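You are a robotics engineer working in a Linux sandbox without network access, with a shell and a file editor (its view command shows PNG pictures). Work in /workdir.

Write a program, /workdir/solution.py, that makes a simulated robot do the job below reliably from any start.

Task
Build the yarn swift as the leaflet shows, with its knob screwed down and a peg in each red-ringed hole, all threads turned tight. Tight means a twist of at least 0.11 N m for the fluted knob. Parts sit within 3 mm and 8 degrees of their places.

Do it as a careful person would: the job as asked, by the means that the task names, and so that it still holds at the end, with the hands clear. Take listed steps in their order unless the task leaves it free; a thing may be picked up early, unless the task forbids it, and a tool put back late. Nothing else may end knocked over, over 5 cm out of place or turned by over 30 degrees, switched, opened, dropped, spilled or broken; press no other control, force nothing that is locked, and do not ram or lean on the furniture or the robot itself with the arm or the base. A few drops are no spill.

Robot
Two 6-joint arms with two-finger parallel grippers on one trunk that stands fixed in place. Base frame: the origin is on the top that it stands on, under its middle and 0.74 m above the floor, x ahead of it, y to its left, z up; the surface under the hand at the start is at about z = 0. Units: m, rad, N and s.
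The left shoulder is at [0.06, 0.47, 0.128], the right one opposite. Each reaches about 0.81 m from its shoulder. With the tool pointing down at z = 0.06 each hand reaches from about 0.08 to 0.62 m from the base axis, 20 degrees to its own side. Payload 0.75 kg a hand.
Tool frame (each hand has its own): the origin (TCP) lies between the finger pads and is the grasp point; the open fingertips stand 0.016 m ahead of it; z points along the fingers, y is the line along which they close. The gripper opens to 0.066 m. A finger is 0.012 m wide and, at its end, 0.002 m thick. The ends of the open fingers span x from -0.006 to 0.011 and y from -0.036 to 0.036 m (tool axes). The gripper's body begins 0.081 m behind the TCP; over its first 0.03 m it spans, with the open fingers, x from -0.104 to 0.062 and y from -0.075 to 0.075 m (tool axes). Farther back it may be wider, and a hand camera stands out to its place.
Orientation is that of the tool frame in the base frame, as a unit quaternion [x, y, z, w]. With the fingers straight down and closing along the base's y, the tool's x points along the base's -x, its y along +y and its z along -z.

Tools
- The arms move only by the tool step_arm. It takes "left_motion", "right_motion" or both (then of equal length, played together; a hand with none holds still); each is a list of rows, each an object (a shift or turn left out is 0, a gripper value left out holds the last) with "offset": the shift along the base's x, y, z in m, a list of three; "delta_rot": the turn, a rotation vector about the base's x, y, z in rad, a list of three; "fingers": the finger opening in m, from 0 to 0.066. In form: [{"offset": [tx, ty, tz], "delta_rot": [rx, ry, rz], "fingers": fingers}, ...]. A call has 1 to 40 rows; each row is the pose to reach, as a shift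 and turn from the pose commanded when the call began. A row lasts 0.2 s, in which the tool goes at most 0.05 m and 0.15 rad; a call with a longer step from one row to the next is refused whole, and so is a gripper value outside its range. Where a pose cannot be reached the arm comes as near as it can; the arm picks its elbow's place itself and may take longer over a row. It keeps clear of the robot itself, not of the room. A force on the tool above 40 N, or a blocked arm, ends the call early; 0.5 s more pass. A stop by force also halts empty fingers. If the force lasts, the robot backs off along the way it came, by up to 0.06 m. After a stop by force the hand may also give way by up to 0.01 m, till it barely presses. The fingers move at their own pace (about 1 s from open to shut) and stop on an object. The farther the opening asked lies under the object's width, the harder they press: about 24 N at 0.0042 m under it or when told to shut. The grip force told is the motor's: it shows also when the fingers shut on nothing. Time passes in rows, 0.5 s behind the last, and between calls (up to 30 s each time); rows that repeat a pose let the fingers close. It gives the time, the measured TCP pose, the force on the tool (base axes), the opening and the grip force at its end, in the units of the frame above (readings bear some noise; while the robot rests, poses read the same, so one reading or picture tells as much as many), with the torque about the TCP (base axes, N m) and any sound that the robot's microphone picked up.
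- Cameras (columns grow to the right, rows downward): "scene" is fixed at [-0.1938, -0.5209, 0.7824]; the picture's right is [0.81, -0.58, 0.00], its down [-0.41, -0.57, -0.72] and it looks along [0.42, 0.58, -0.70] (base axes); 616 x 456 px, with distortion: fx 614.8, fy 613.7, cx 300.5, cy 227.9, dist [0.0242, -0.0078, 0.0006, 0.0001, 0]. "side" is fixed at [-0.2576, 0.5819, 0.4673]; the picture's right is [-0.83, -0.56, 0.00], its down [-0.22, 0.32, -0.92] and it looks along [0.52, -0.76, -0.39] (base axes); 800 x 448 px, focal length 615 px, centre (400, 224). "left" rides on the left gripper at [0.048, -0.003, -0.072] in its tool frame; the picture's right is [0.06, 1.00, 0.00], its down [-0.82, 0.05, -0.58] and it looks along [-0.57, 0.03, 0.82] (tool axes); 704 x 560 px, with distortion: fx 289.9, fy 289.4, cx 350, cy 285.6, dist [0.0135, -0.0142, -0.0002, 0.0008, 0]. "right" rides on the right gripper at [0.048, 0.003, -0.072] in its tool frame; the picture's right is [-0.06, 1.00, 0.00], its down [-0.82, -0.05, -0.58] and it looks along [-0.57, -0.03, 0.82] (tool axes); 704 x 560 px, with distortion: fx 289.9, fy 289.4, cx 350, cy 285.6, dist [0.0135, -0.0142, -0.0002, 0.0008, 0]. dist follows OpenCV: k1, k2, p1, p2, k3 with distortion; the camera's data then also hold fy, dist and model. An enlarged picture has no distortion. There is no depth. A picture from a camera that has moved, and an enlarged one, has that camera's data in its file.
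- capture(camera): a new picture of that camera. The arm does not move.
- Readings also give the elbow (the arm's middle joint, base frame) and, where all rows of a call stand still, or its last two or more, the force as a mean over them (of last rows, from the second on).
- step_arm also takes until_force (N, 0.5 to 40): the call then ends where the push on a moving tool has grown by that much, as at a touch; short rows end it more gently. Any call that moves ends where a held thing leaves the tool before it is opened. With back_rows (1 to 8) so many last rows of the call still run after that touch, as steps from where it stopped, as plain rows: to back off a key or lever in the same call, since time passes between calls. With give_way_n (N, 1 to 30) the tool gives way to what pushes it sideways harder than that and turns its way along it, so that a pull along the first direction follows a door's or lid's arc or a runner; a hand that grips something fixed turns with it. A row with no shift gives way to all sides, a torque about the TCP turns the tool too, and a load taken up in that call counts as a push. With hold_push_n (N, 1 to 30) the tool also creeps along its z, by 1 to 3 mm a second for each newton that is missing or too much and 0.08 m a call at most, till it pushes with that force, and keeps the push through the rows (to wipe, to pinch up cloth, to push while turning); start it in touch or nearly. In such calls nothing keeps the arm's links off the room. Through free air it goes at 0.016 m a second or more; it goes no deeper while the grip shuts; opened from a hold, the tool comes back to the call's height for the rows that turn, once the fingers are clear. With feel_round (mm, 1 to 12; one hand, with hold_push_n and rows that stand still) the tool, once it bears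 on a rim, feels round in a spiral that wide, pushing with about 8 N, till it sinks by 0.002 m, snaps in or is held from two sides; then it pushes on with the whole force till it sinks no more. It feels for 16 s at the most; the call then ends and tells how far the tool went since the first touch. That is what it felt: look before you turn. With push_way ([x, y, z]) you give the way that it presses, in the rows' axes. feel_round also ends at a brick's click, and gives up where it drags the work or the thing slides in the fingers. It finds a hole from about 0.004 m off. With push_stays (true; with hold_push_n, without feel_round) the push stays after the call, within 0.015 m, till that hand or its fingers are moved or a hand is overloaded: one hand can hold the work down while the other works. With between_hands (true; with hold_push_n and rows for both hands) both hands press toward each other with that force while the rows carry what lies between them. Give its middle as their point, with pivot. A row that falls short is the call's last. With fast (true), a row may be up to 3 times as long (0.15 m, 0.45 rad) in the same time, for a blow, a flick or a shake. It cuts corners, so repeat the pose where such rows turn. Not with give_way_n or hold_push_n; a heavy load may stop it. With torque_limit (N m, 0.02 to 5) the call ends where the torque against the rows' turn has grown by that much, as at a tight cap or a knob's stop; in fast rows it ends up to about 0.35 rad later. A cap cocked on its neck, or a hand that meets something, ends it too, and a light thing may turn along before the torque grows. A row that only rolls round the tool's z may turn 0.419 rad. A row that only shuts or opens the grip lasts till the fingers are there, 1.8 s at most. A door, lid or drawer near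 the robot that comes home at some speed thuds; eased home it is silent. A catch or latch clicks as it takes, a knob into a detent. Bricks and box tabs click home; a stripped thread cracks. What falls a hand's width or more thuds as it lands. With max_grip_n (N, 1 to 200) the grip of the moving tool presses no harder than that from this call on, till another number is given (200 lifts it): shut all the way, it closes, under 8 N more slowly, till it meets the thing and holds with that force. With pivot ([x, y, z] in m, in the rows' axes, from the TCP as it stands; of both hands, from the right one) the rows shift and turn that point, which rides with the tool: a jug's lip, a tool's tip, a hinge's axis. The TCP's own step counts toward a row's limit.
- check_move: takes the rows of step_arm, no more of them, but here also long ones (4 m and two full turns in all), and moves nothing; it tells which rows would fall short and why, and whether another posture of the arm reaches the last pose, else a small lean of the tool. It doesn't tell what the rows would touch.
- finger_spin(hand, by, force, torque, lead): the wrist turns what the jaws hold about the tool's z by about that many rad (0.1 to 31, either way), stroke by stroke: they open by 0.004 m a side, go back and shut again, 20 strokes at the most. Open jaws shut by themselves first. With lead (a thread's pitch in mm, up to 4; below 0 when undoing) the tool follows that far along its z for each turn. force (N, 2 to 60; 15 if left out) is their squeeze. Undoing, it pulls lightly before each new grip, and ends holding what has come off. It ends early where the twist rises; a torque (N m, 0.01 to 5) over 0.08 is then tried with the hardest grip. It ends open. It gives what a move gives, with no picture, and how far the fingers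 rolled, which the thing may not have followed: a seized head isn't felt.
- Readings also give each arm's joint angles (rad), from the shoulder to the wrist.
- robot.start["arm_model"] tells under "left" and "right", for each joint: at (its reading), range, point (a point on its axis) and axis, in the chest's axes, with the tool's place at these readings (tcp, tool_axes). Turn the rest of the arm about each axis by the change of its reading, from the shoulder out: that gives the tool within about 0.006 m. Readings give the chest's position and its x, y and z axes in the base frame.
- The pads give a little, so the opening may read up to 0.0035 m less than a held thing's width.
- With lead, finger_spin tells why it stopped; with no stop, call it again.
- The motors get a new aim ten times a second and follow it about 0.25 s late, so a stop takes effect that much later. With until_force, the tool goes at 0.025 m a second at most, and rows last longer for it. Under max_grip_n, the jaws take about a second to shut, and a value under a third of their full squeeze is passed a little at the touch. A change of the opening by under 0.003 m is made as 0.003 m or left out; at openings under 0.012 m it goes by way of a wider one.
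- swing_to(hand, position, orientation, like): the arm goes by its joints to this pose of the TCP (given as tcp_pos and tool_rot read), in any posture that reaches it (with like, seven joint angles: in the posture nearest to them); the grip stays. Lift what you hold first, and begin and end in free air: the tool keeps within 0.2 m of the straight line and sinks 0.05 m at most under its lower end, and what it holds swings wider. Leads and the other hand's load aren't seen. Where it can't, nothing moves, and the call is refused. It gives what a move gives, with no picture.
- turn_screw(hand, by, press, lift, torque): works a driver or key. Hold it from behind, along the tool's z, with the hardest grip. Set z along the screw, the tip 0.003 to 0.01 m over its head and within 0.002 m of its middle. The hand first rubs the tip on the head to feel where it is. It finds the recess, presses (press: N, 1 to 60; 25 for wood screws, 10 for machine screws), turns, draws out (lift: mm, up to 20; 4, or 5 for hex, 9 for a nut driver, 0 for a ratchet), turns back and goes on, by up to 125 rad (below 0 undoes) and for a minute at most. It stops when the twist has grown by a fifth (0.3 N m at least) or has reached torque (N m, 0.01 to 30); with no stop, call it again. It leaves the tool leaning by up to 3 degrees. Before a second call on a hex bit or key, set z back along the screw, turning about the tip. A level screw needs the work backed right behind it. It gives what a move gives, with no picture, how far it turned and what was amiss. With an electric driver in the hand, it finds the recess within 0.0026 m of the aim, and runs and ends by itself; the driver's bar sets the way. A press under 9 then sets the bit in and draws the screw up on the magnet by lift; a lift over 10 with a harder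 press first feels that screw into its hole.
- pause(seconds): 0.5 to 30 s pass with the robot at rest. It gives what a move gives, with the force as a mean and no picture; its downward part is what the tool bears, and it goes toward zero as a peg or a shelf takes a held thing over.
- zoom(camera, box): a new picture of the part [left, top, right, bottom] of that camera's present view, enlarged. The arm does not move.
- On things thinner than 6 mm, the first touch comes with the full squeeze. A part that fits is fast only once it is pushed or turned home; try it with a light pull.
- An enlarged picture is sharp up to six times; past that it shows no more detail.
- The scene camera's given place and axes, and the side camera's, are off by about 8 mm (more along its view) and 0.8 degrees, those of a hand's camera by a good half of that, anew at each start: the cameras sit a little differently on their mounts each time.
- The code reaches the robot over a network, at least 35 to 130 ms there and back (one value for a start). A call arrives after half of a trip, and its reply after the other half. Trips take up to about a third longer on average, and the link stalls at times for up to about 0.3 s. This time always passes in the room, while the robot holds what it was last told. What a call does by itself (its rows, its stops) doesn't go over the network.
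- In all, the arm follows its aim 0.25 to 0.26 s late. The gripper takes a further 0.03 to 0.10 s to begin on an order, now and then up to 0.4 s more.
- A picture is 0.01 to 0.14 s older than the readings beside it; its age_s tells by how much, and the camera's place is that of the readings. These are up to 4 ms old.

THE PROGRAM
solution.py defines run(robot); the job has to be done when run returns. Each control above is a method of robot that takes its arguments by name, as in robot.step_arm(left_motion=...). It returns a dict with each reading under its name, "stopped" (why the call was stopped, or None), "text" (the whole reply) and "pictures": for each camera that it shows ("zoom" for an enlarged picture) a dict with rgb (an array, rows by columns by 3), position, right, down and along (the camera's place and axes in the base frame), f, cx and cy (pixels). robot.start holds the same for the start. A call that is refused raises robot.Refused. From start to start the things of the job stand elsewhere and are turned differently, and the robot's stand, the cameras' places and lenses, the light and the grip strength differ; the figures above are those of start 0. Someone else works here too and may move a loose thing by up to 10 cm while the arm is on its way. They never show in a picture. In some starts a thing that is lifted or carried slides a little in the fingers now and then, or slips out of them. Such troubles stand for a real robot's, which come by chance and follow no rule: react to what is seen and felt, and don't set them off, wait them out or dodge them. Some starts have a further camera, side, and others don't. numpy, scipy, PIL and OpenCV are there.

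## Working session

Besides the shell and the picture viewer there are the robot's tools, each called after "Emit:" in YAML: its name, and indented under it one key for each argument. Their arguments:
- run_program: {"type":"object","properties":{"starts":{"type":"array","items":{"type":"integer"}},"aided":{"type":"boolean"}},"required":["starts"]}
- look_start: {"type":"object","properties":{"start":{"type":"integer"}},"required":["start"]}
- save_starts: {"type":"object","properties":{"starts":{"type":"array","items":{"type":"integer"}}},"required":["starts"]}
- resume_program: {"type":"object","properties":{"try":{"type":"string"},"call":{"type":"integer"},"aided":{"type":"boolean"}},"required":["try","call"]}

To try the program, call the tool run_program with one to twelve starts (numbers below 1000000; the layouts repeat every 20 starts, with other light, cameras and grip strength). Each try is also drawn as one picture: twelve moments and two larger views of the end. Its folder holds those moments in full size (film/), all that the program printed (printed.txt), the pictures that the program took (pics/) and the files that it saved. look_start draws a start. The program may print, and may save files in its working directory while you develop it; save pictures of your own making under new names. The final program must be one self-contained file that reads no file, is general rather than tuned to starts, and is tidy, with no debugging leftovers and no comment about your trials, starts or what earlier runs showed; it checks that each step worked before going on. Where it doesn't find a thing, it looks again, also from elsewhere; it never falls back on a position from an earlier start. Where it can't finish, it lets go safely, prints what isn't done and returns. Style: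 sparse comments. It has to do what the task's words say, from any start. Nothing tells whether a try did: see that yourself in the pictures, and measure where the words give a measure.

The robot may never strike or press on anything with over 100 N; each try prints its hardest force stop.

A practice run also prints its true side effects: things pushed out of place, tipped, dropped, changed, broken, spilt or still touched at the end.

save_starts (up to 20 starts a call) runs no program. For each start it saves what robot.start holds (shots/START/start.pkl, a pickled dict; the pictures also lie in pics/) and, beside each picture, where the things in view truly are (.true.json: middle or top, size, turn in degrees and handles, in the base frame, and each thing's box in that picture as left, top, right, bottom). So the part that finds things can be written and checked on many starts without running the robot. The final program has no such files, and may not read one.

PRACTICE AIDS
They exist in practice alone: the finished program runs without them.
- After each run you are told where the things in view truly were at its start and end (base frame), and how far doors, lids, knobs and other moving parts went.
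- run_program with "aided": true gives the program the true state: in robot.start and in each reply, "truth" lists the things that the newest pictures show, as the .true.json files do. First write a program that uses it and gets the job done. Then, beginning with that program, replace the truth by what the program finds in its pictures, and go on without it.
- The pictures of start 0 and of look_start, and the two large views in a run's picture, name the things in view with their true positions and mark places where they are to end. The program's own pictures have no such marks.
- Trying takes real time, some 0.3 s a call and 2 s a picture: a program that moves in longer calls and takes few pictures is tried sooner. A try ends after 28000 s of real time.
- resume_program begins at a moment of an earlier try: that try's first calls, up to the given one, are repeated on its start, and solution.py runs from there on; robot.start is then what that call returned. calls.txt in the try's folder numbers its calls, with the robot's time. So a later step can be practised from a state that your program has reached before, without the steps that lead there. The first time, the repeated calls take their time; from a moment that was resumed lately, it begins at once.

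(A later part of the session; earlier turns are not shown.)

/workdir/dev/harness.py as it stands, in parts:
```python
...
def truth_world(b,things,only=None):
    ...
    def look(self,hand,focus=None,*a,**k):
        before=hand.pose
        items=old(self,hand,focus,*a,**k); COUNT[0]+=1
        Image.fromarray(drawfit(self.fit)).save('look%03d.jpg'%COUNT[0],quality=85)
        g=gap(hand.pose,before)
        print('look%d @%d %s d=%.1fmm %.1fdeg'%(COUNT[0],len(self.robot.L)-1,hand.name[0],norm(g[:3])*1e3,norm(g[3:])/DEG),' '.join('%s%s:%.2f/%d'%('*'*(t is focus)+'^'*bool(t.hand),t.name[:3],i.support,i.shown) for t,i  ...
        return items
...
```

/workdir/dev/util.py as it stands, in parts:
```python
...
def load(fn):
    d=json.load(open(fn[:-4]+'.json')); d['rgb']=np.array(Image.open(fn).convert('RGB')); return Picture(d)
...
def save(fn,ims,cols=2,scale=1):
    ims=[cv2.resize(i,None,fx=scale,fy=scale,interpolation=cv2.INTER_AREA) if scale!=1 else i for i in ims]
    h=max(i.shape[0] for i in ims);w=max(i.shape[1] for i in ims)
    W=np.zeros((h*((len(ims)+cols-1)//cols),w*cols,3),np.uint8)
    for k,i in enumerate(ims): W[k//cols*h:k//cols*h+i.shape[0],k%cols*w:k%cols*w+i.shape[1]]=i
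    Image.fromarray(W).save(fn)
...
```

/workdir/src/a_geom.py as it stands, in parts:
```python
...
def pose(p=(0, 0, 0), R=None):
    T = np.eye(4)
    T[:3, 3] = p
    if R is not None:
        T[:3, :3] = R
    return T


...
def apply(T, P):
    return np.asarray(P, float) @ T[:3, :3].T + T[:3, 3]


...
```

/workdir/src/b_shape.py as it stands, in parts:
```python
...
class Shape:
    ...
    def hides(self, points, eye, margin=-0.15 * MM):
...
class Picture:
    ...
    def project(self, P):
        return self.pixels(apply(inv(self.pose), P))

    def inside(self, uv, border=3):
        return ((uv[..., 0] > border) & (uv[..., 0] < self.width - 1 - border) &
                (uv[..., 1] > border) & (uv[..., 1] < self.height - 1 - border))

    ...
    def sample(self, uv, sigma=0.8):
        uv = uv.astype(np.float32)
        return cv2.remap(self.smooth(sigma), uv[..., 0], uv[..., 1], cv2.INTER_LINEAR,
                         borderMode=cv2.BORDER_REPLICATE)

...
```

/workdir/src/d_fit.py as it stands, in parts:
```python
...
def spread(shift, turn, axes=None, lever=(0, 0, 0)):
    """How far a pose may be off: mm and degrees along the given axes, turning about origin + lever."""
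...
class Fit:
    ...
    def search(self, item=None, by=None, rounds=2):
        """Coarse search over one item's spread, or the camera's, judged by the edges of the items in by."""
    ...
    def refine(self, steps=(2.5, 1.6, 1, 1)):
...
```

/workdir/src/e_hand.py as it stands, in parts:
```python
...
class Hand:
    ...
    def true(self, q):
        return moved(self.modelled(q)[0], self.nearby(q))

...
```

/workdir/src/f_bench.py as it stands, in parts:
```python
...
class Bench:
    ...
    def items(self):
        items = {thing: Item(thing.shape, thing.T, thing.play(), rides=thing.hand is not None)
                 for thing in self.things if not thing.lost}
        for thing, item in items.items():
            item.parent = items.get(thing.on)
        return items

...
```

```bash
cd /workdir && cat dev/harness.py dev/util.py dev/plans.py dev/replay.py dev/logrobot.py mont.py solution.py; ls src; ls runs; ls runs/025_start20 | head -50; ls shots/0 shots/0/pics
```

```text
from util import *
from logrobot import Log
import j_job as J, traceback
from j_job import *
NAMES={'swift base':'base','thick bearing washer':'washer','brown swift arm':'brown','pale swift arm':'pale','fluted knob':'knob','green felt board':'board'}
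def truth_world(b,things,only=None):
    for t in things:
        n=NAMES.get(t['name'])
        if n and (only is None or getattr(b,n) in only):
            th=getattr(b,n); c=np.array(t['centre']); yaw=t['yaw']*DEG
            if n=='board': T=flat_pose([c[0],c[1],0],wrap(yaw+90*DEG,math.pi))
            else: T=flat_pose([c[0],c[1],c[2]-th.height/2],yaw*th.is_bar)
            if th.is_bar and t['tilt']:
                R=T[:3,:3]@rot(EX*t['tilt']*DEG*np.sign(T[0,1])); T=pose(c-R[:,2]*0.008,R)
            b.put(th,T); th.lost=False
    if only is None:
        if b.board.T is None:
            c=np.array([t['centre'] for t in things if t['name']=='skein peg']); m=c.mean(0); d=c[c[:,1]>m[1]].mean(0)-m
            b.board.T=flat_pose([m[0]+0.01,m[1],0],math.atan2(d[1],d[0])-math.pi/2); b.board.lost=False
        for p,h in zip(b.pegs,HOLDERS): p.T=b.board.T@pose(h); p.lost=False
def tr(r,*names):
    return [(t['name'].split()[-2][:4],(np.array(t['centre'])*1000).round().astype(int).tolist(),round(t['yaw']),t['tilt']) for t in r.get('truth',[]) if any(n in t['name'] for n in names)]
def aided_locate(self):
    b=self.bench; robot=self.robot
    if b.board.lost:
        for h in b.hands: h.swing(self.parked(h))
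        pic=Picture(robot.capture(camera='scene')['pictures']['scene'])
        truth_world(b,robot.start['truth'])
        uv=pic.project(apply(b.board.T,[(x,y,z) for x in(-.24,.2) for y in(-.38,.38) for z in (0,.05)]))
        lo=np.clip(uv.min(0),0,[pic.width,pic.height]); hi=np.clip(uv.max(0),0,[pic.width,pic.height])
        robot.zoom(camera='scene',box=[int(v) for v in (*lo,*hi)])
        if 'side' in robot.start['pictures']: robot.capture(camera='side')
        for h in b.hands:
            for T in self.viewpoints(h): self.travel(h,T); b.look(h)
    lost=[t for t in b.things if t.lost]
    if lost:
        for h in b.hands: self.park(h)
        r=robot.capture(camera='scene'); truth_world(b,r['truth'],lost)
        print('relocated',[t.name for t in lost],tr(r,*[t.name.split()[0] for t in lost]))
        if any(t.lost for t in lost): raise SystemExit
COUNT=[0]; LINE=[]
def flush():
    if LINE: print(' '.join(LINE)); LINE.clear()
def note(self,kind,*a):
    if kind=='take':
        flush(); t,p=a; LINE.append('%s %s c%.0f t%.0f @%d:'%(t.name.split()[0],p.hand.name[0],p.cost,tilt_of(p.grip@pose(R=DOWN))/DEG,len(self.robot.L)-1))
    elif kind=='sink': LINE.append('%.0f'%(a[0][2]/MM))
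    elif kind=='rests': LINE.append('r%.0f'%(a[0][2]/MM))
    elif kind=='knob': LINE.append('k%.1f'%(a[0]/MM))
    elif kind=='twist': LINE.append('~%.0f'%(a[0]*100))
    elif kind=='turn': LINE.append('TURN%.0f'%(a[0]/DEG))
    else: LINE.append(kind+' '+' '.join(map(str,a)))
def watch():
    old=Bench.look; f=open('looks.txt','w')
    def look(self,hand,focus=None,*a,**k):
        before=hand.pose
        items=old(self,hand,focus,*a,**k); COUNT[0]+=1
        Image.fromarray(drawfit(self.fit)).save('look%03d.jpg'%COUNT[0],quality=85)
        g=gap(hand.pose,before)
        print('look%d @%d %s d=%.1fmm %.1fdeg'%(COUNT[0],len(self.robot.L)-1,hand.name[0],norm(g[:3])*1e3,norm(g[3:])/DEG),' '.join('%s%s:%.2f/%d'%('*'*(t is focus)+'^'*bool(t.hand),t.name[:3],i.support,i.shown) for t,i in items.items() if i.shown>15 or t.hand or t is focus),file=f,flush=True)
        return items
    Bench.look=look; Worker.note=note
    J.print=lambda *a: LINE.append('!['+' '.join(map(str,a))[:110]+' L%d]'%COUNT[0])
class P(pickle.Pickler):
    def persistent_id(s,o):
        if isinstance(o,Log): return 'robot'
        if isinstance(o,Shape):
            for n,v in vars(J).items():
                if v is o: return n
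def checkpoint(B,name):
    keep=B.bench.fit,B.bench.picture; B.bench.fit=B.bench.picture=None
    with open(name+'.ck','wb') as f: P(f).dump(B)
    B.bench.fit,B.bench.picture=keep
def restore(robot,fn):
    class U(pickle.Unpickler):
        def persistent_load(s,n): return robot if n=='robot' else getattr(J,n)
    return U(open(fn,'rb')).load()
def checkpoints():
    for n in 'fit_washer fit_brown fit_pale fit_knob fit_peg recover'.split():
        def wrap_(f):
            def g(self,*a):
                checkpoint(self,'c%d'%(len(self.robot.L)-1)); return f(self,*a)
            return g
        setattr(Builder,n,wrap_(getattr(Builder,n)))
def main(robot,aided=False,ck=None):
    robot=Log(robot); watch(); checkpoints()
    if aided: Finder.locate=aided_locate
    try:
        B=restore(robot,ck) if ck else Builder(robot)
        B.build()
    except SystemExit: pass
    finally: flush(); robot.save()
    print('left:',[w for s,w in B.remaining()])
np.set_printoptions(precision=1,suppress=True,linewidth=200)
import sys,json,pickle,glob,os; sys.path[:0]=['/workdir/src','/workdir/dev']
from d_fit import *
from PIL import Image
from scipy.optimize import least_squares
np.set_printoptions(precision=4,suppress=True,linewidth=200)
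def load(fn):
    d=json.load(open(fn[:-4]+'.json')); d['rgb']=np.array(Image.open(fn).convert('RGB')); return Picture(d)
def visible(pic,items,k,px=6):
    sh,T=items[k]
    eye=apply(inv(T),pic.pose[:3,3])
    P,Tn,cv=sh.edges(eye,px*norm(eye)/pic.f[0])
    W=apply(T,P); uv=pic.project(W); ok=pic.inside(uv)
    for s2,T2 in items:
        I=inv(T2); ok[ok]&=~s2.hides(apply(I,W[ok]),apply(I,pic.pose[:3,3]))
    return P[ok],Tn[ok],cv[ok]
def draw(pic,items,scale=1,px=6):
    im=cv2.resize(pic.rgb,None,fx=scale,fy=scale,interpolation=cv2.INTER_CUBIC)
    for k in range(len(items)):
        P,_,_=visible(pic,items,k,px)
        for u in pic.project(apply(items[k][1],P)):
            cv2.circle(im,tuple(int(round(16*((x+0.5)*scale-0.5))) for x in u),12,(0,255,255),-1,cv2.LINE_AA,4)
    return im
def save(fn,ims,cols=2,scale=1):
    ims=[cv2.resize(i,None,fx=scale,fy=scale,interpolation=cv2.INTER_AREA) if scale!=1 else i for i in ims]
    h=max(i.shape[0] for i in ims);w=max(i.shape[1] for i in ims)
    W=np.zeros((h*((len(ims)+cols-1)//cols),w*cols,3),np.uint8)
    for k,i in enumerate(ims): W[k//cols*h:k//cols*h+i.shape[0],k%cols*w:k%cols*w+i.shape[1]]=i
    Image.fromarray(W).save(fn)
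def rd(r,h): return pose(r[h+'_tcp_pos'],Rotation.from_quat(r[h+'_tool_rot']).as_matrix())
def runpics(run):
    """[(log index, Picture, last readings)]"""
    L=pickle.load(open(run+'/log.pkl','rb'))
    fs=[f for f in sorted(glob.glob(run+'/pics/*.png'),key=lambda f:int(os.path.basename(f).split('_')[0])) if not os.path.basename(f).startswith('000')]
    out=[];last=L[0][2]
    for i,(name,k,r) in enumerate(L):
        if 'left_tcp_pos' in r: last=r
        if i and r['pictures']: out.append((i,fs[len(out)],k,last))
    return out
def mount(h):
    s=1 if h=='left' else -1
    u,_,vt=np.linalg.svd(np.array([[0.06*s,1,0],[-0.82,0.05*s,-0.58],[-0.57,0.03*s,0.82]]).T)
    return pose([0.048,-0.003*s,-0.072],u@vt)

def drawfit(fit,k=0,scale=1,px=6):
    pic=fit.pictures[k]
    im=cv2.resize(pic.rgb,None,fx=scale,fy=scale,interpolation=cv2.INTER_CUBIC)
    uv,n,own,J=fit.samples(pic,px)
    for u in uv: cv2.circle(im,tuple(int(round(16*((x+0.5)*scale-0.5))) for x in u),12,(0,255,255),-1,cv2.LINE_AA,4)
    return im
def world0():
    it=[(BASE,flat_pose([0.25,0,0.009])),(WASHER,flat_pose([0.2471,0.1041,0.009])),(BROWN,flat_pose([0.135,0,0.009],-90*DEG)),
        (PALE,flat_pose([0.3602,-0.0423,0.009],93*DEG+0.0045)),(KNOB,flat_pose([0.2847,-0.1565,0.009])),(BOARD,flat_pose([0.26,0,0]))]
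    return it+[(PEG,flat_pose(np.array([0.26,0,0])+h)) for h in HOLDERS]
MOUNT=pickle.load(open('/workdir/dev/mount.pkl','rb')) if os.path.exists('/workdir/dev/mount.pkl') else None
def truemount(start,h):
    d=pickle.load(open(f'/workdir/shots/{start}/start.pkl','rb')); pic=Picture(d['pictures'][h]); pic.pose=MOUNT[h]
    return Fit([pic],[Item(fingers_shape(d[h+'_gripper_width']),np.eye(4))],spread(4,0.35)).search().refine().camera
"""Dry run of the planner on all layouts."""
from harness import *
import time
class Fake:
    Refused=KeyError
    def __init__(s,n): s.start=pickle.load(open(f'/workdir/shots/{n}/start.pkl','rb')); s.L=[]
class Done(Exception): pass
class Dry(Builder):
    def move(s,h,T,**o):
        r=s.planner.route(h,T,o.get('fingers',0)); h.q=h.aim=h.solve(T); h.reading=T
        if h.held: h.held.T=T@h.grip; LINE.append('z%.0f'%(max(P[2,3] for P in r)*1e3-T[2,3]*1e3))
        if 'fingers' in o: h.width=o['fingers']
    def park(s,h):
        if norm(h.reading[:3,3]-s.parked(h)[:3,3])>0.03: s.move(h,s.parked(h))
    def confirm(s,h,t): return 0
    def settle(s,*a): pass
    def enter(s,*a): pass
    def lower(s,h,goal,z): h.go(goal()@inv(h.grip)); return 0
    def height_of(s,h,t,goal): t.T=goal(); return 0
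    def stroke(s,h,n): s.lower(h,lambda:flat_pose(s.on_spindle(KNOB_SEAT)[:3,3],yaw_of(h.held.T)),0)
    def screw_down(s,h): s.tight=True; s.withdraw(h)
def follow(h,poses,**o):
    q=[h.solve(T) for T in poses]
    if any(x is None for x in q): raise Trouble('out of reach (follow)')
    h.q=h.aim=q[-1]; h.reading=poses[-1]
    if h.held: h.held.T=h.pose@h.grip
def fingers(h,w,**o): h.width=w or h.want
Hand.follow=follow; Hand.set_fingers=fingers; Bench.look=lambda *a:None; Hand.grips=True
def nt(s,kind,*a):
    if kind=='take': t,p=a; p.hand.want=t.width; LINE.append('| %s %s c%.0f t%.0f'%(t.name[:3],p.hand.name[0],p.cost,tilt_of(p.grip@pose(R=DOWN))/DEG))
    if kind=='turn': LINE.append('TURN%.0f'%(a[0]/DEG))
Worker.note=nt
for n in map(int,sys.argv[1:]) if sys.argv[1:] else range(20):
    t0=time.time(); B=Dry(Fake(n)); b=B.bench
    th={}
    for f in glob.glob(f'/workdir/shots/{n}/pics/*.true.json'):
        for t in json.load(open(f))['things']: th[t['name']+str(t['centre'])]=t
    truth_world(b,th.values()); LINE.append(str(n))
    for h in b.hands: h.reading=B.parked(h); h.q=h.aim=h.solve(h.reading)
    try:
        while B.remaining(): B.remaining()[0][0]()
        for h in b.hands: B.park(h)
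    except Trouble as e: LINE.append('!!'+str(e))
    LINE.append('y%.0f (%.0fs)'%(yaw_of(b.brown.T)/DEG,time.time()-t0)); flush()
"""Replays a logged run against solution.py, as long as the calls are the same."""
import sys,os; sys.path[:0]=['/workdir','/workdir/src','/workdir/dev']
from util import *
class End(BaseException): pass
class Replay:
    class Refused(Exception): pass
    def __init__(s,run):
        s.L=pickle.load(open(run+'/log.pkl','rb')); s.k=0
        fs=sorted(glob.glob(run+'/pics/*.png'),key=lambda f:int(os.path.basename(f).split('_')[0]))
        s.files=[f for f in fs if not os.path.basename(f).startswith('000')]; s.n=0
        s.start=s.L[0][2]
        for c,p in s.start['pictures'].items(): p['rgb']=np.array(Image.open(f'{run}/pics/000_{c}.png').convert('RGB'))
    def __getattr__(s,name):
        def f(**k):
            s.k+=1
            if s.k>=len(s.L) or s.L[s.k][0]!=name: raise End(f'call {s.k}: {name}')
            r=s.L[s.k][2]
            for c,p in r['pictures'].items(): p['rgb']=np.array(Image.open(s.files[s.n]).convert('RGB')); s.n+=1
            return r
        return f
def replay(run):
    run=os.path.abspath(run); import solution
    os.makedirs('/tmp/replay',exist_ok=True); os.chdir('/tmp/replay')
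    try: solution.run(Replay(run))
    except End as e: print('replay ended',e)
if __name__=='__main__': replay(sys.argv[1])
import pickle,time
class Log:
    def __init__(s,robot):
        s.robot=robot; s.Refused=robot.Refused; s.start=robot.start; s.L=[]; s.add('start',{},robot.start)
    def add(s,name,k,r):
        d={a:b for a,b in r.items() if a!='pictures'}
        d['pictures']={c:{a:b for a,b in p.items() if a!='rgb'} for c,p in r['pictures'].items()}
        s.L.append((name,k,d))
    def __getattr__(s,name):
        def f(**k):
            r=getattr(s.robot,name)(**k); s.add(name,k,r); return r
        return f
    def save(s): pickle.dump(s.L,open('log.pkl','wb'))
import sys
from PIL import Image, ImageDraw
def mont(out,files,cols=2,scale=1.0):
    ims=[Image.open(f).convert('RGB') for f in files]
    w=int(max(i.width for i in ims)*scale);h=int(max(i.height for i in ims)*scale)
    rows=(len(ims)+cols-1)//cols
    W=Image.new('RGB',(w*cols,h*rows))
    for k,i in enumerate(ims):
        i=i.resize((int(i.width*scale),int(i.height*scale)),Image.LANCZOS)
        ImageDraw.Draw(i).text((3,3),'/'.join(files[k].split('/')[-3:]),fill=(255,0,255))
        W.paste(i,((k%cols)*w,(k//cols)*h))
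    W.save(out)
if __name__=='__main__':
    mont(sys.argv[1],sys.argv[4:],int(sys.argv[2]),float(sys.argv[3]))
import sys; sys.path[:0]=['/workdir/src','/workdir/dev']
from harness import main
def run(robot): main(robot,aided=True)
__pycache__
a_geom.py
b_shape.py
c_parts.py
d_fit.py
e_hand.py
f_bench.py
g_plan.py
h_work.py
i_find.py
j_job.py
002_start0
003_start0
004_start0
005_start0
006_start0
007_start0
008_start0
008_start13
008_start2
008_start8
009_start13
009_start2
009_start5
010_start1
011_start0
012_start0
013_start0
014_start0
015_start0
016_start0
017_start0
017_start2
018_start0
018_start2
019_start0
019_start2
019_start7
020_start0
021_start2
022_start2
023_start2
024_start2
025_start20
025_start21
025_start23
025_start24
025_start27
025_start28
c100.ck
c103.ck
c107.ck
c110.ck
c114.ck
c117.ck
c121.ck
c124.ck
c128.ck
c147.ck
c15.ck
c239.ck
c266.ck
c294.ck
c337.ck
c50.ck
c77.ck
c89.ck
c93.ck
c96.ck
calls.txt
film
film.png
log.pkl
look001.jpg
look002.jpg
look003.jpg
look004.jpg
look005.jpg
look006.jpg
look007.jpg
look008.jpg
look009.jpg
look010.jpg
look011.jpg
look012.jpg
look013.jpg
look014.jpg
look015.jpg
look016.jpg
look017.jpg
look018.jpg
look019.jpg
look020.jpg
look021.jpg
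look022.jpg
look023.jpg
look024.jpg
look025.jpg
look026.jpg
shots/0:
pics
start.pkl

shots/0/pics:
000_left.json
000_left.png
000_left.true.json
000_right.json
000_right.png
000_right.true.json
000_scene.json
000_scene.png
000_scene.true.json
000_side.json
000_side.png
000_side.true.json
```

View /workdir/start0/pics/000_scene.png

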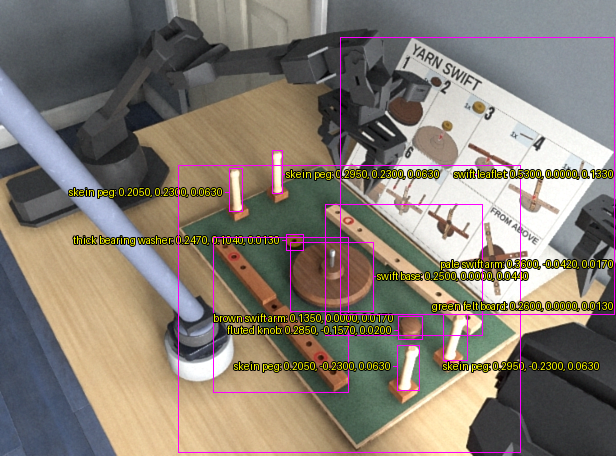

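```bash
cd /workdir && python -c "
import sys; sys.path[:0]=['dev','src']
from util import *
ims=[]
for n in range(40,60):
    d=pickle.load(open(f'shots/{n}/start.pkl','rb')); p=d['pictures']['scene']; ims.append(cv2.resize(np.ascontiguousarray(p['rgb'][:,:,:3]),(400,296),interpolation=cv2.INTER_AREA)); print(n,p['rgb'].shape,np.round(p['position'],2),round(p['f']),'side' in d['pictures'],end=' | ')
save('/tmp/m.png',ims,5)
"; ls runs/025_start24/pics | head -30
```

```text
40 (456, 616, 3) [-0.24 -0.56  0.82] 537 True | 41 (456, 616, 3) [-0.15 -0.44  0.68] 615 True | 42 (456, 616, 3) [0.33 0.64 0.63] 554 True | 43 (456, 616, 3) [0.6  0.61 0.63] 525 True | 44 (456, 616, 3) [-0.13 -0.51  0.77] 615 True | 45 (456, 616, 3) [-0.23 -0.59  0.97] 615 True | 46 (456, 616, 3) [-0.04 -0.45  0.78] 615 True | 47 (456, 616, 3) [-0.23 -0.54  0.62] 612 True | 48 (456, 616, 3) [-0.39 -0.58  0.99] 615 True | 49 (456, 616, 3) [-0.8   1.21  1.53] 615 True | 50 (456, 616, 3) [0.01 0.57 0.93] 547 True | 51 (456, 616, 3) [-0.23 -0.42  0.75] 581 True | 52 (456, 616, 3) [0.26 0.79 0.61] 578 True | 53 (456, 616, 3) [0.58 0.53 0.69] 529 True | 54 (456, 616, 3) [0.08 0.88 0.63] 522 True | 55 (456, 616, 3) [-0.13 -0.4   0.73] 615 True | 56 (456, 616, 3) [-0.18 -0.58  0.77] 615 True | 57 (456, 616, 3) [-0.25 -0.42  0.68] 591 True | 58 (456, 616, 3) [-0.21 -0.47  0.74] 615 True | 59 (456, 616, 3) [0.56 0.56 0.64] 483 True | 000_left.json
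000_left.png
000_right.json
000_right.png
000_scene.json
000_scene.png
000_side.json
000_side.png
003_scene.json
003_scene.png
004_zoom.json
004_zoom.png
005_side.json
005_side.png
007_left.json
007_left.png
010_left.json
010_left.png
016_right.json
016_right.png
018_right.json
018_right.png
024_left.json
024_left.png
026_left.json
026_left.png
032_left.json
032_left.png
035_left.json
035_left.png
```

View /tmp/m.png

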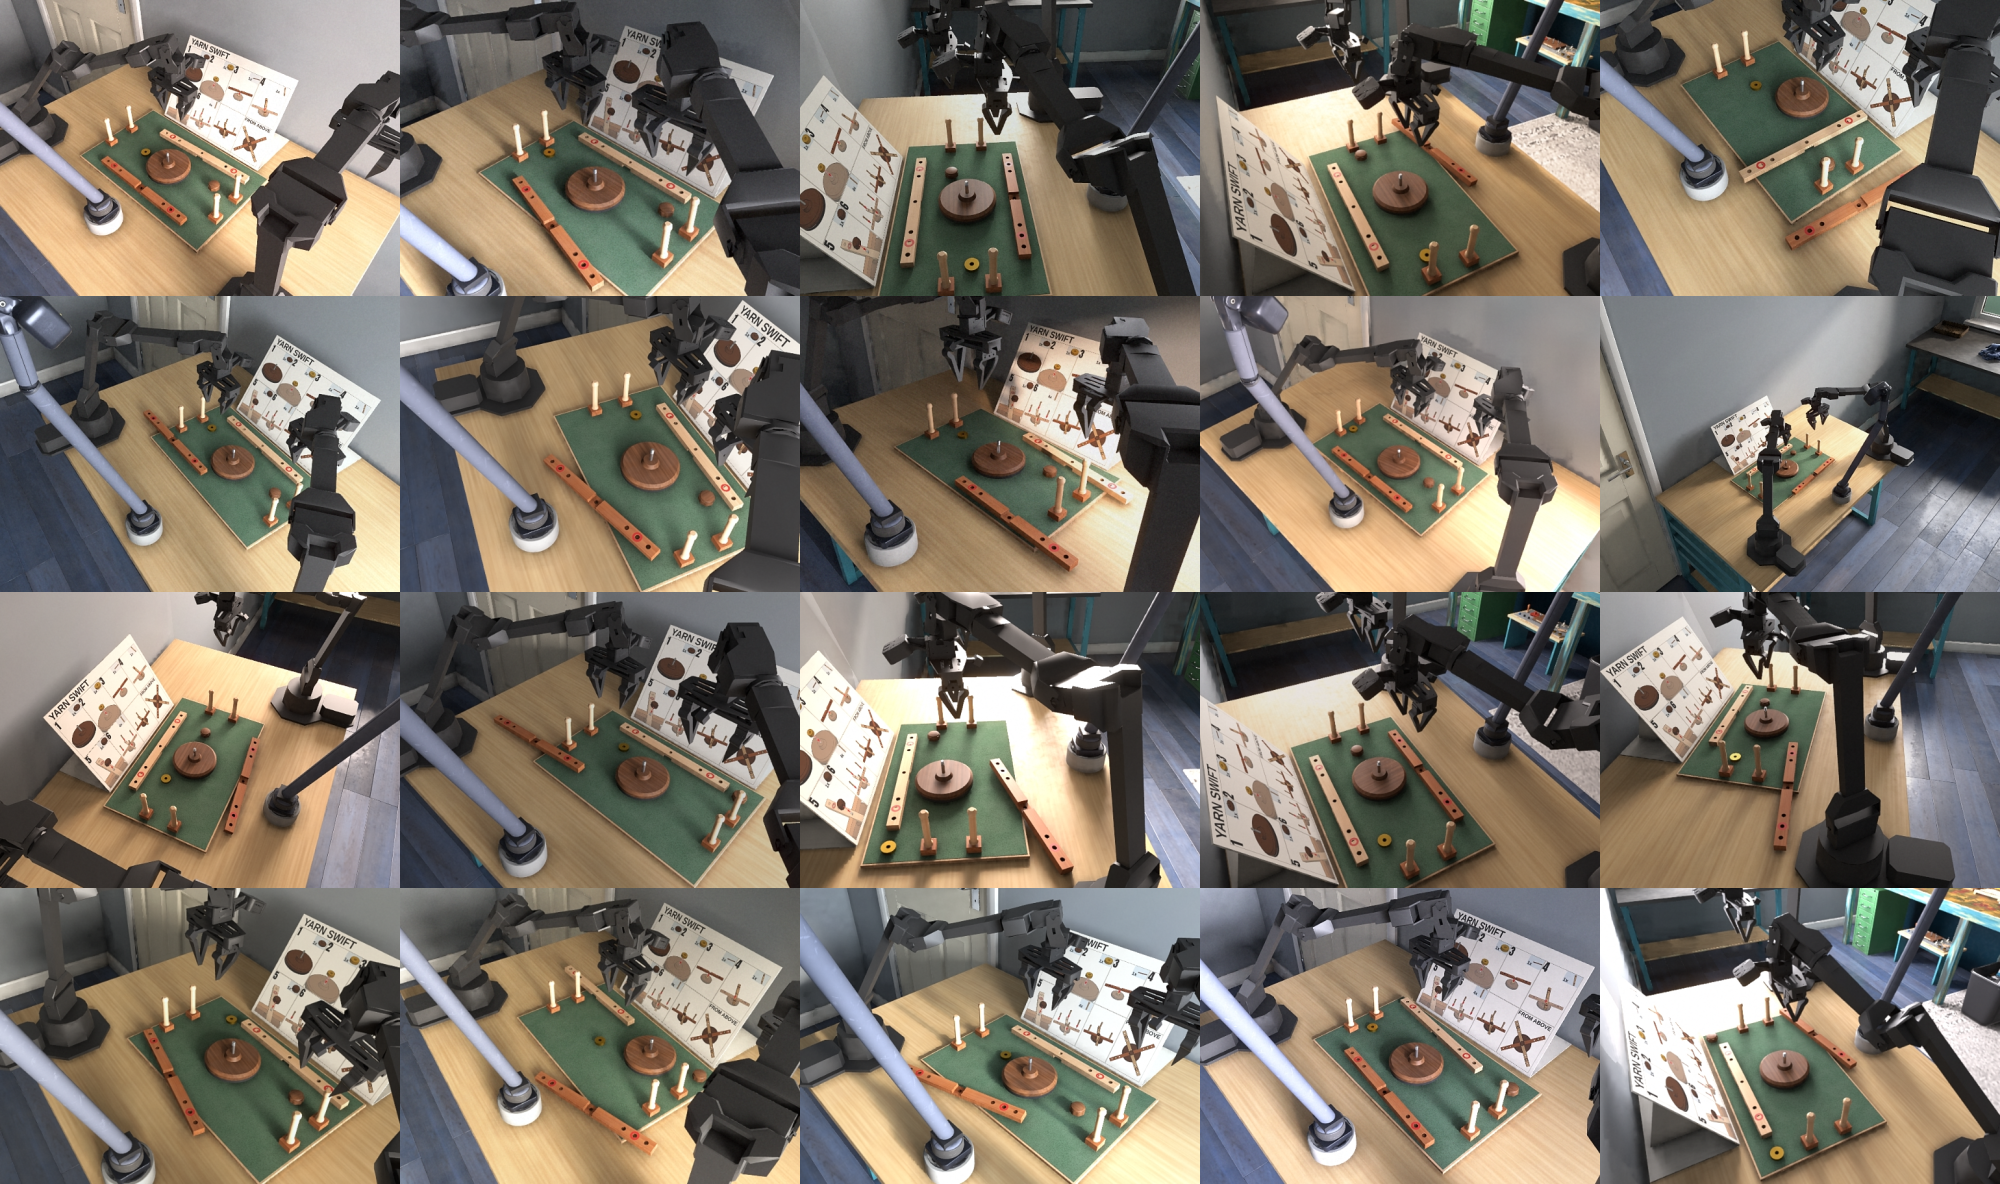

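```bash
cd /workdir && python mont.py /tmp/m.png 4 0.68 runs/025_start24/pics/{003_scene,004_zoom,005_side,007_left,010_left,016_right,018_right,024_left}.png $(ls runs/025_start23/pics/*.png | sed -n 5,12p); cat runs/025_start24/pics/004_zoom.json; cat shots/4/pics/000_scene.true.json | head -c 1500
```

```text
{"position": [-0.4265, -0.7458, 0.8781], "right": [0.7454, -0.6666, 0.0], "down": [-0.4368, -0.4885, -0.7554], "along": [0.5035, 0.5631, -0.6553], "f": 983.4, "cx": 316.6, "cy": 206.0, "age_s": 0.039}{"time_s": 0.0, "things": [{"name": "swift base", "centre": [0.325, 0.074, 0.044], "size": [0.14, 0.14, 0.07], "yaw": -88.0, "tilt": 0, "foot_top_z": [0.009, 0.079], "box": [237, 162, 314, 225]}, {"name": "thick bearing washer", "centre": [0.254, 0.188, 0.013], "size": [0.03, 0.03, 0.008], "yaw": 165.0, "tilt": 0, "foot_top_z": [0.009, 0.017], "box": [195, 183, 212, 198]}, {"name": "brown swift arm", "centre": [0.236, -0.251, 0.008], "size": [0.35, 0.026, 0.016], "yaw": 175.0, "tilt": 0, "foot_top_z": [0.0, 0.016], "box": [323, 251, 476, 415]}, {"name": "pale swift arm", "centre": [0.242, -0.056, 0.017], "size": [0.35, 0.026, 0.016], "yaw": -3.0, "tilt": 0, "foot_top_z": [0.009, 0.025], "box": [223, 192, 375, 334]}, {"name": "skein peg", "centre": [0.292, -0.171, 0.063], "size": [0.019, 0.019, 0.104], "yaw": -90.0, "tilt": 0, "foot_top_z": [0.011, 0.115], "box": [376, 230, 393, 274]}, {"name": "skein peg", "centre": [0.291, 0.289, 0.063], "size": [0.019, 0.019, 0.104], "yaw": -90.0, "tilt": 0, "foot_top_z": [0.011, 0.115], "box": [164, 112, 182, 155]}, {"name": "skein peg", "centre": [0.202, -0.171, 0.063], "size": [0.019, 0.019, 0.104], "yaw": -90.0, "tilt": 0, "foot_top_z": [0.011, 0.115], "box": [344, 269, 360, 311]}, {"name": "skein peg", "centre": [0.201, 0.289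, 0.063], "size": [0.019, 0.019, 0.104], "yaw": -90.0, "tilt": 0, "foot_top_z": [0.011, 0.115], "box": [126, 139, 147, 182]}, {"name": "fluted knob", "centre": [0.244, -0.132, 0.02], "size": [0.036, 0.036, 0.021], 
```

View /tmp/m.png

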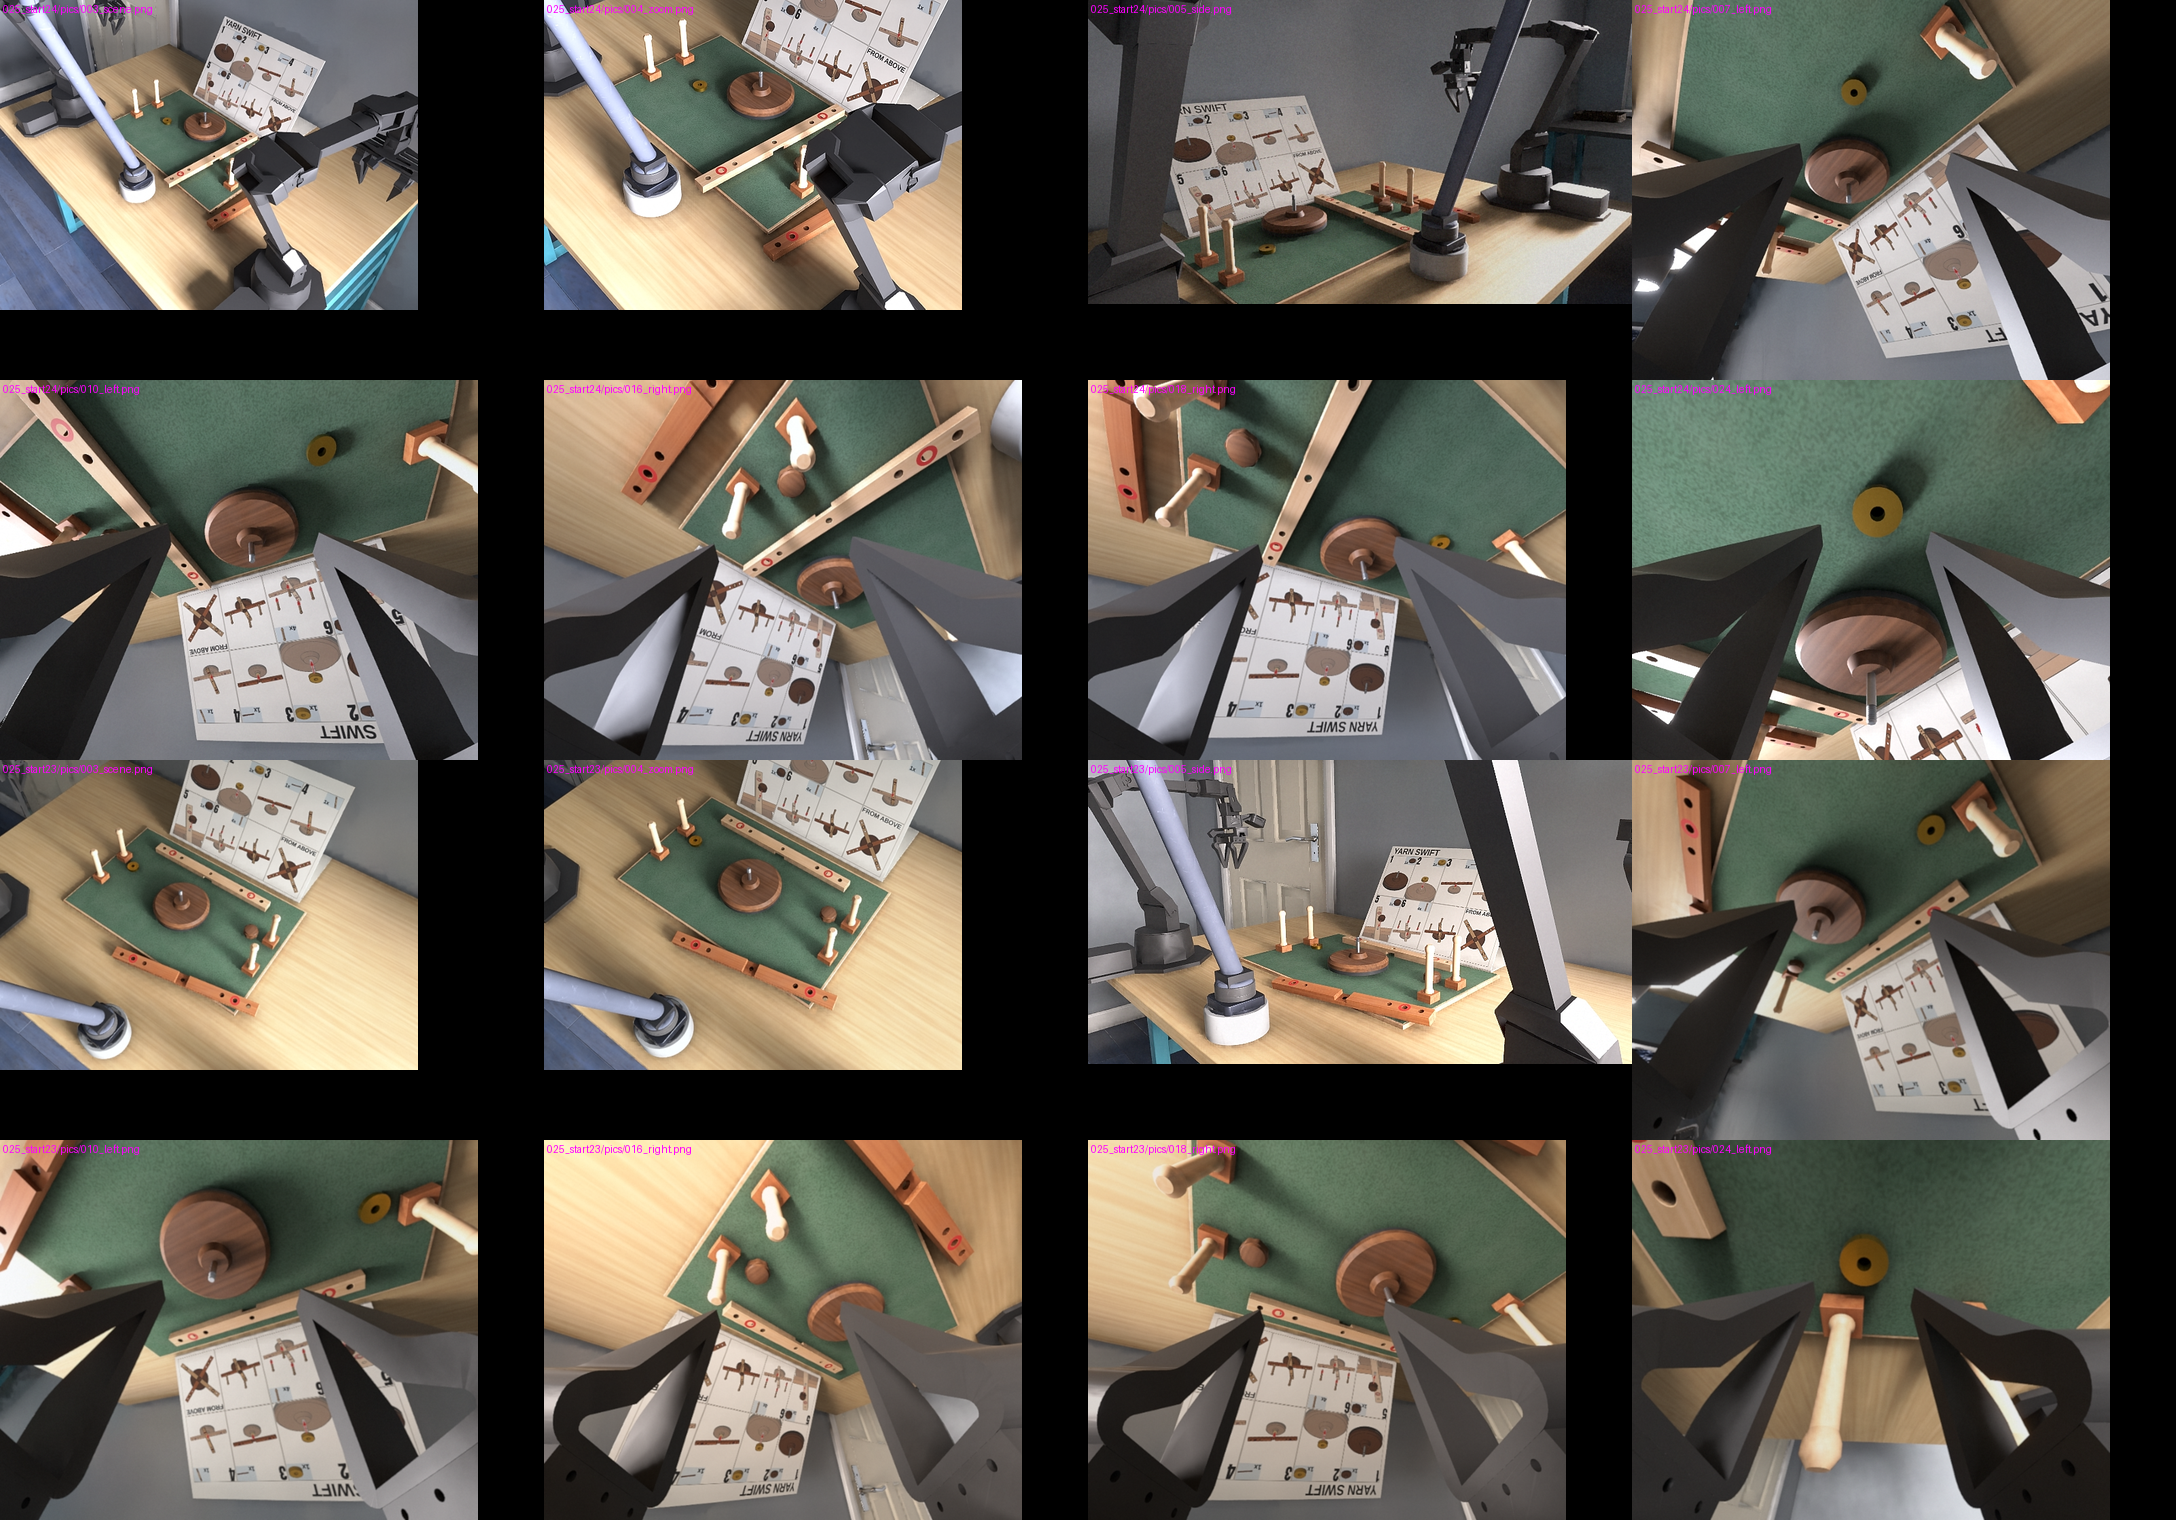

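```bash
cd /workdir && cat > dev/colours.py <<'EOF'
from harness import *
class Fake:
    Refused=KeyError
    def __init__(s,n): s.start=pickle.load(open(f'/workdir/shots/{n}/start.pkl','rb')); s.L=[]
def truth(n):
    th={}
    for f in glob.glob(f'/workdir/shots/{n}/pics/*.true.json'):
        for t in json.load(open(f))['things']: th[t['name']+str(t['centre'])]=t
    return list(th.values())
if __name__=='__main__':
  rows={}
  for n in list(range(20))+list(range(40,60)):
    r=Fake(n); b=Bench(r); truth_world(b,truth(n))
    for cam in ('scene','side','left','right'):
        if cam not in r.start['pictures']: continue
        pic=Picture(r.start['pictures'][cam]); items=b.items()
        ex=[]
        if cam in('left','right'):
            h=b.hands[cam=='right']; items=b.look(h,picture=pic); fit=b.fit; truth_world(b,truth(n))
        else: fit=Fit([pic],list(items.values()),spread(10,0.9)).search().refine()
        for t,i in items.items():
            if i.support<0.55 or i.shown<12: continue
            P={BOARD:[(x,y,9) for x in(-140,0,140) for y in(-200,-120,120,200)],BASE:[(45,0,24),(0,45,24),(-45,0,24),(0,-45,24)],WASHER:[(10,0,8),(0,10,8),(-10,0,8),(0,-10,8)],KNOB:[(5,0,21),(0,5,21),(-5,0,21)],PEG:[(0,0,z) for z in(40,60,80)]}.get(t.shape,[(x,0,16) for x in(-70,-50,-30,30,50,70)])
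            W=apply(i.T,np.array(P)*MM); uv=pic.project(W); ok=pic.inside(uv)
            if t.shape is not PEG:
                for o in fit.items: ok&=~o.shape.hides(apply(inv(o.T),W+EZ*0.001),apply(inv(o.T),pic.pose[:3,3]))
            if ok.sum()>2: rows.setdefault(t.name,[]).append((n,cam,np.median(pic.sample(uv[ok][None])[0],0)))
  for k,v in rows.items():
    c=np.array([x[2] for x in v]); np.set_printoptions(precision=2)
    print(k,len(c),'R',np.percentile(c[:,0],[0,5,50,95,100]),'G/R',np.percentile(c[:,1]/c[:,0],[0,2,10,50,90,98,100]),'B/R',np.percentile(c[:,2]/c[:,0],[0,2,10,50,90,98,100]))
  pickle.dump(rows,open('/tmp/rows.pkl','wb'))
  import matplotlib; matplotlib.use('Agg'); import matplotlib.pyplot as plt
  plt.figure(figsize=(11,8))
  for k,v in rows.items():
    c=np.array([x[2] for x in v]); plt.plot(c[:,1]/c[:,0],c[:,2]/c[:,0],'.',label=k)
  plt.legend(); plt.grid(); plt.savefig('/tmp/m.png')
EOF
cd dev && time python colours.py
```

```text
board 151 R [ 40.53  58.94  79.7  103.98 121.74] G/R [0.95 1.04 1.12 1.22 1.28 1.32 1.43] B/R [0.71 0.8  0.86 0.98 1.07 1.13 1.27]
base 135 R [ 72.91  92.54 116.15 152.37 205.85] G/R [0.6  0.61 0.64 0.68 0.79 0.86 0.9 ] B/R [0.38 0.42 0.46 0.52 0.7  0.79 0.89]
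washer 114 R [ 40.86  72.36 114.83 237.57 253.21] G/R [0.63 0.64 0.67 0.75 0.83 0.92 1.08] B/R [0.15 0.16 0.19 0.26 0.47 0.59 0.72]
brown bar 95 R [102.39 133.38 173.02 238.04 254.69] G/R [0.55 0.56 0.57 0.61 0.7  0.87 0.94] B/R [0.33 0.35 0.36 0.4  0.55 0.81 0.93]
pale bar 131 R [ 25.15 166.76 215.5  253.63 254.81] G/R [0.72 0.75 0.77 0.81 0.86 0.93 1.  ] B/R [0.51 0.55 0.58 0.63 0.71 0.79 0.92]
knob 131 R [ 83.81 104.3  134.48 176.99 235.9 ] G/R [0.59 0.6  0.64 0.68 0.81 0.87 0.91] B/R [0.36 0.4  0.44 0.51 0.71 0.81 0.83]
peg 443 R [ 66.87  95.14 238.98 254.86 255.  ] G/R [0.62 0.68 0.71 0.9  1.   1.03 1.08] B/R [0.37 0.43 0.47 0.74 0.98 1.01 1.12]Traceback (most recent call last):
  File "/workdir/dev/colours.py", line 32, in <module>
    import matplotlib; matplotlib.use('Agg'); import matplotlib.pyplot as plt
    ^^^^^^^^^^^^^^^^^
ModuleNotFoundError: No module named 'matplotlib'

real	0m47.720s
user	1m33.280s
sys	0m1.110s
```

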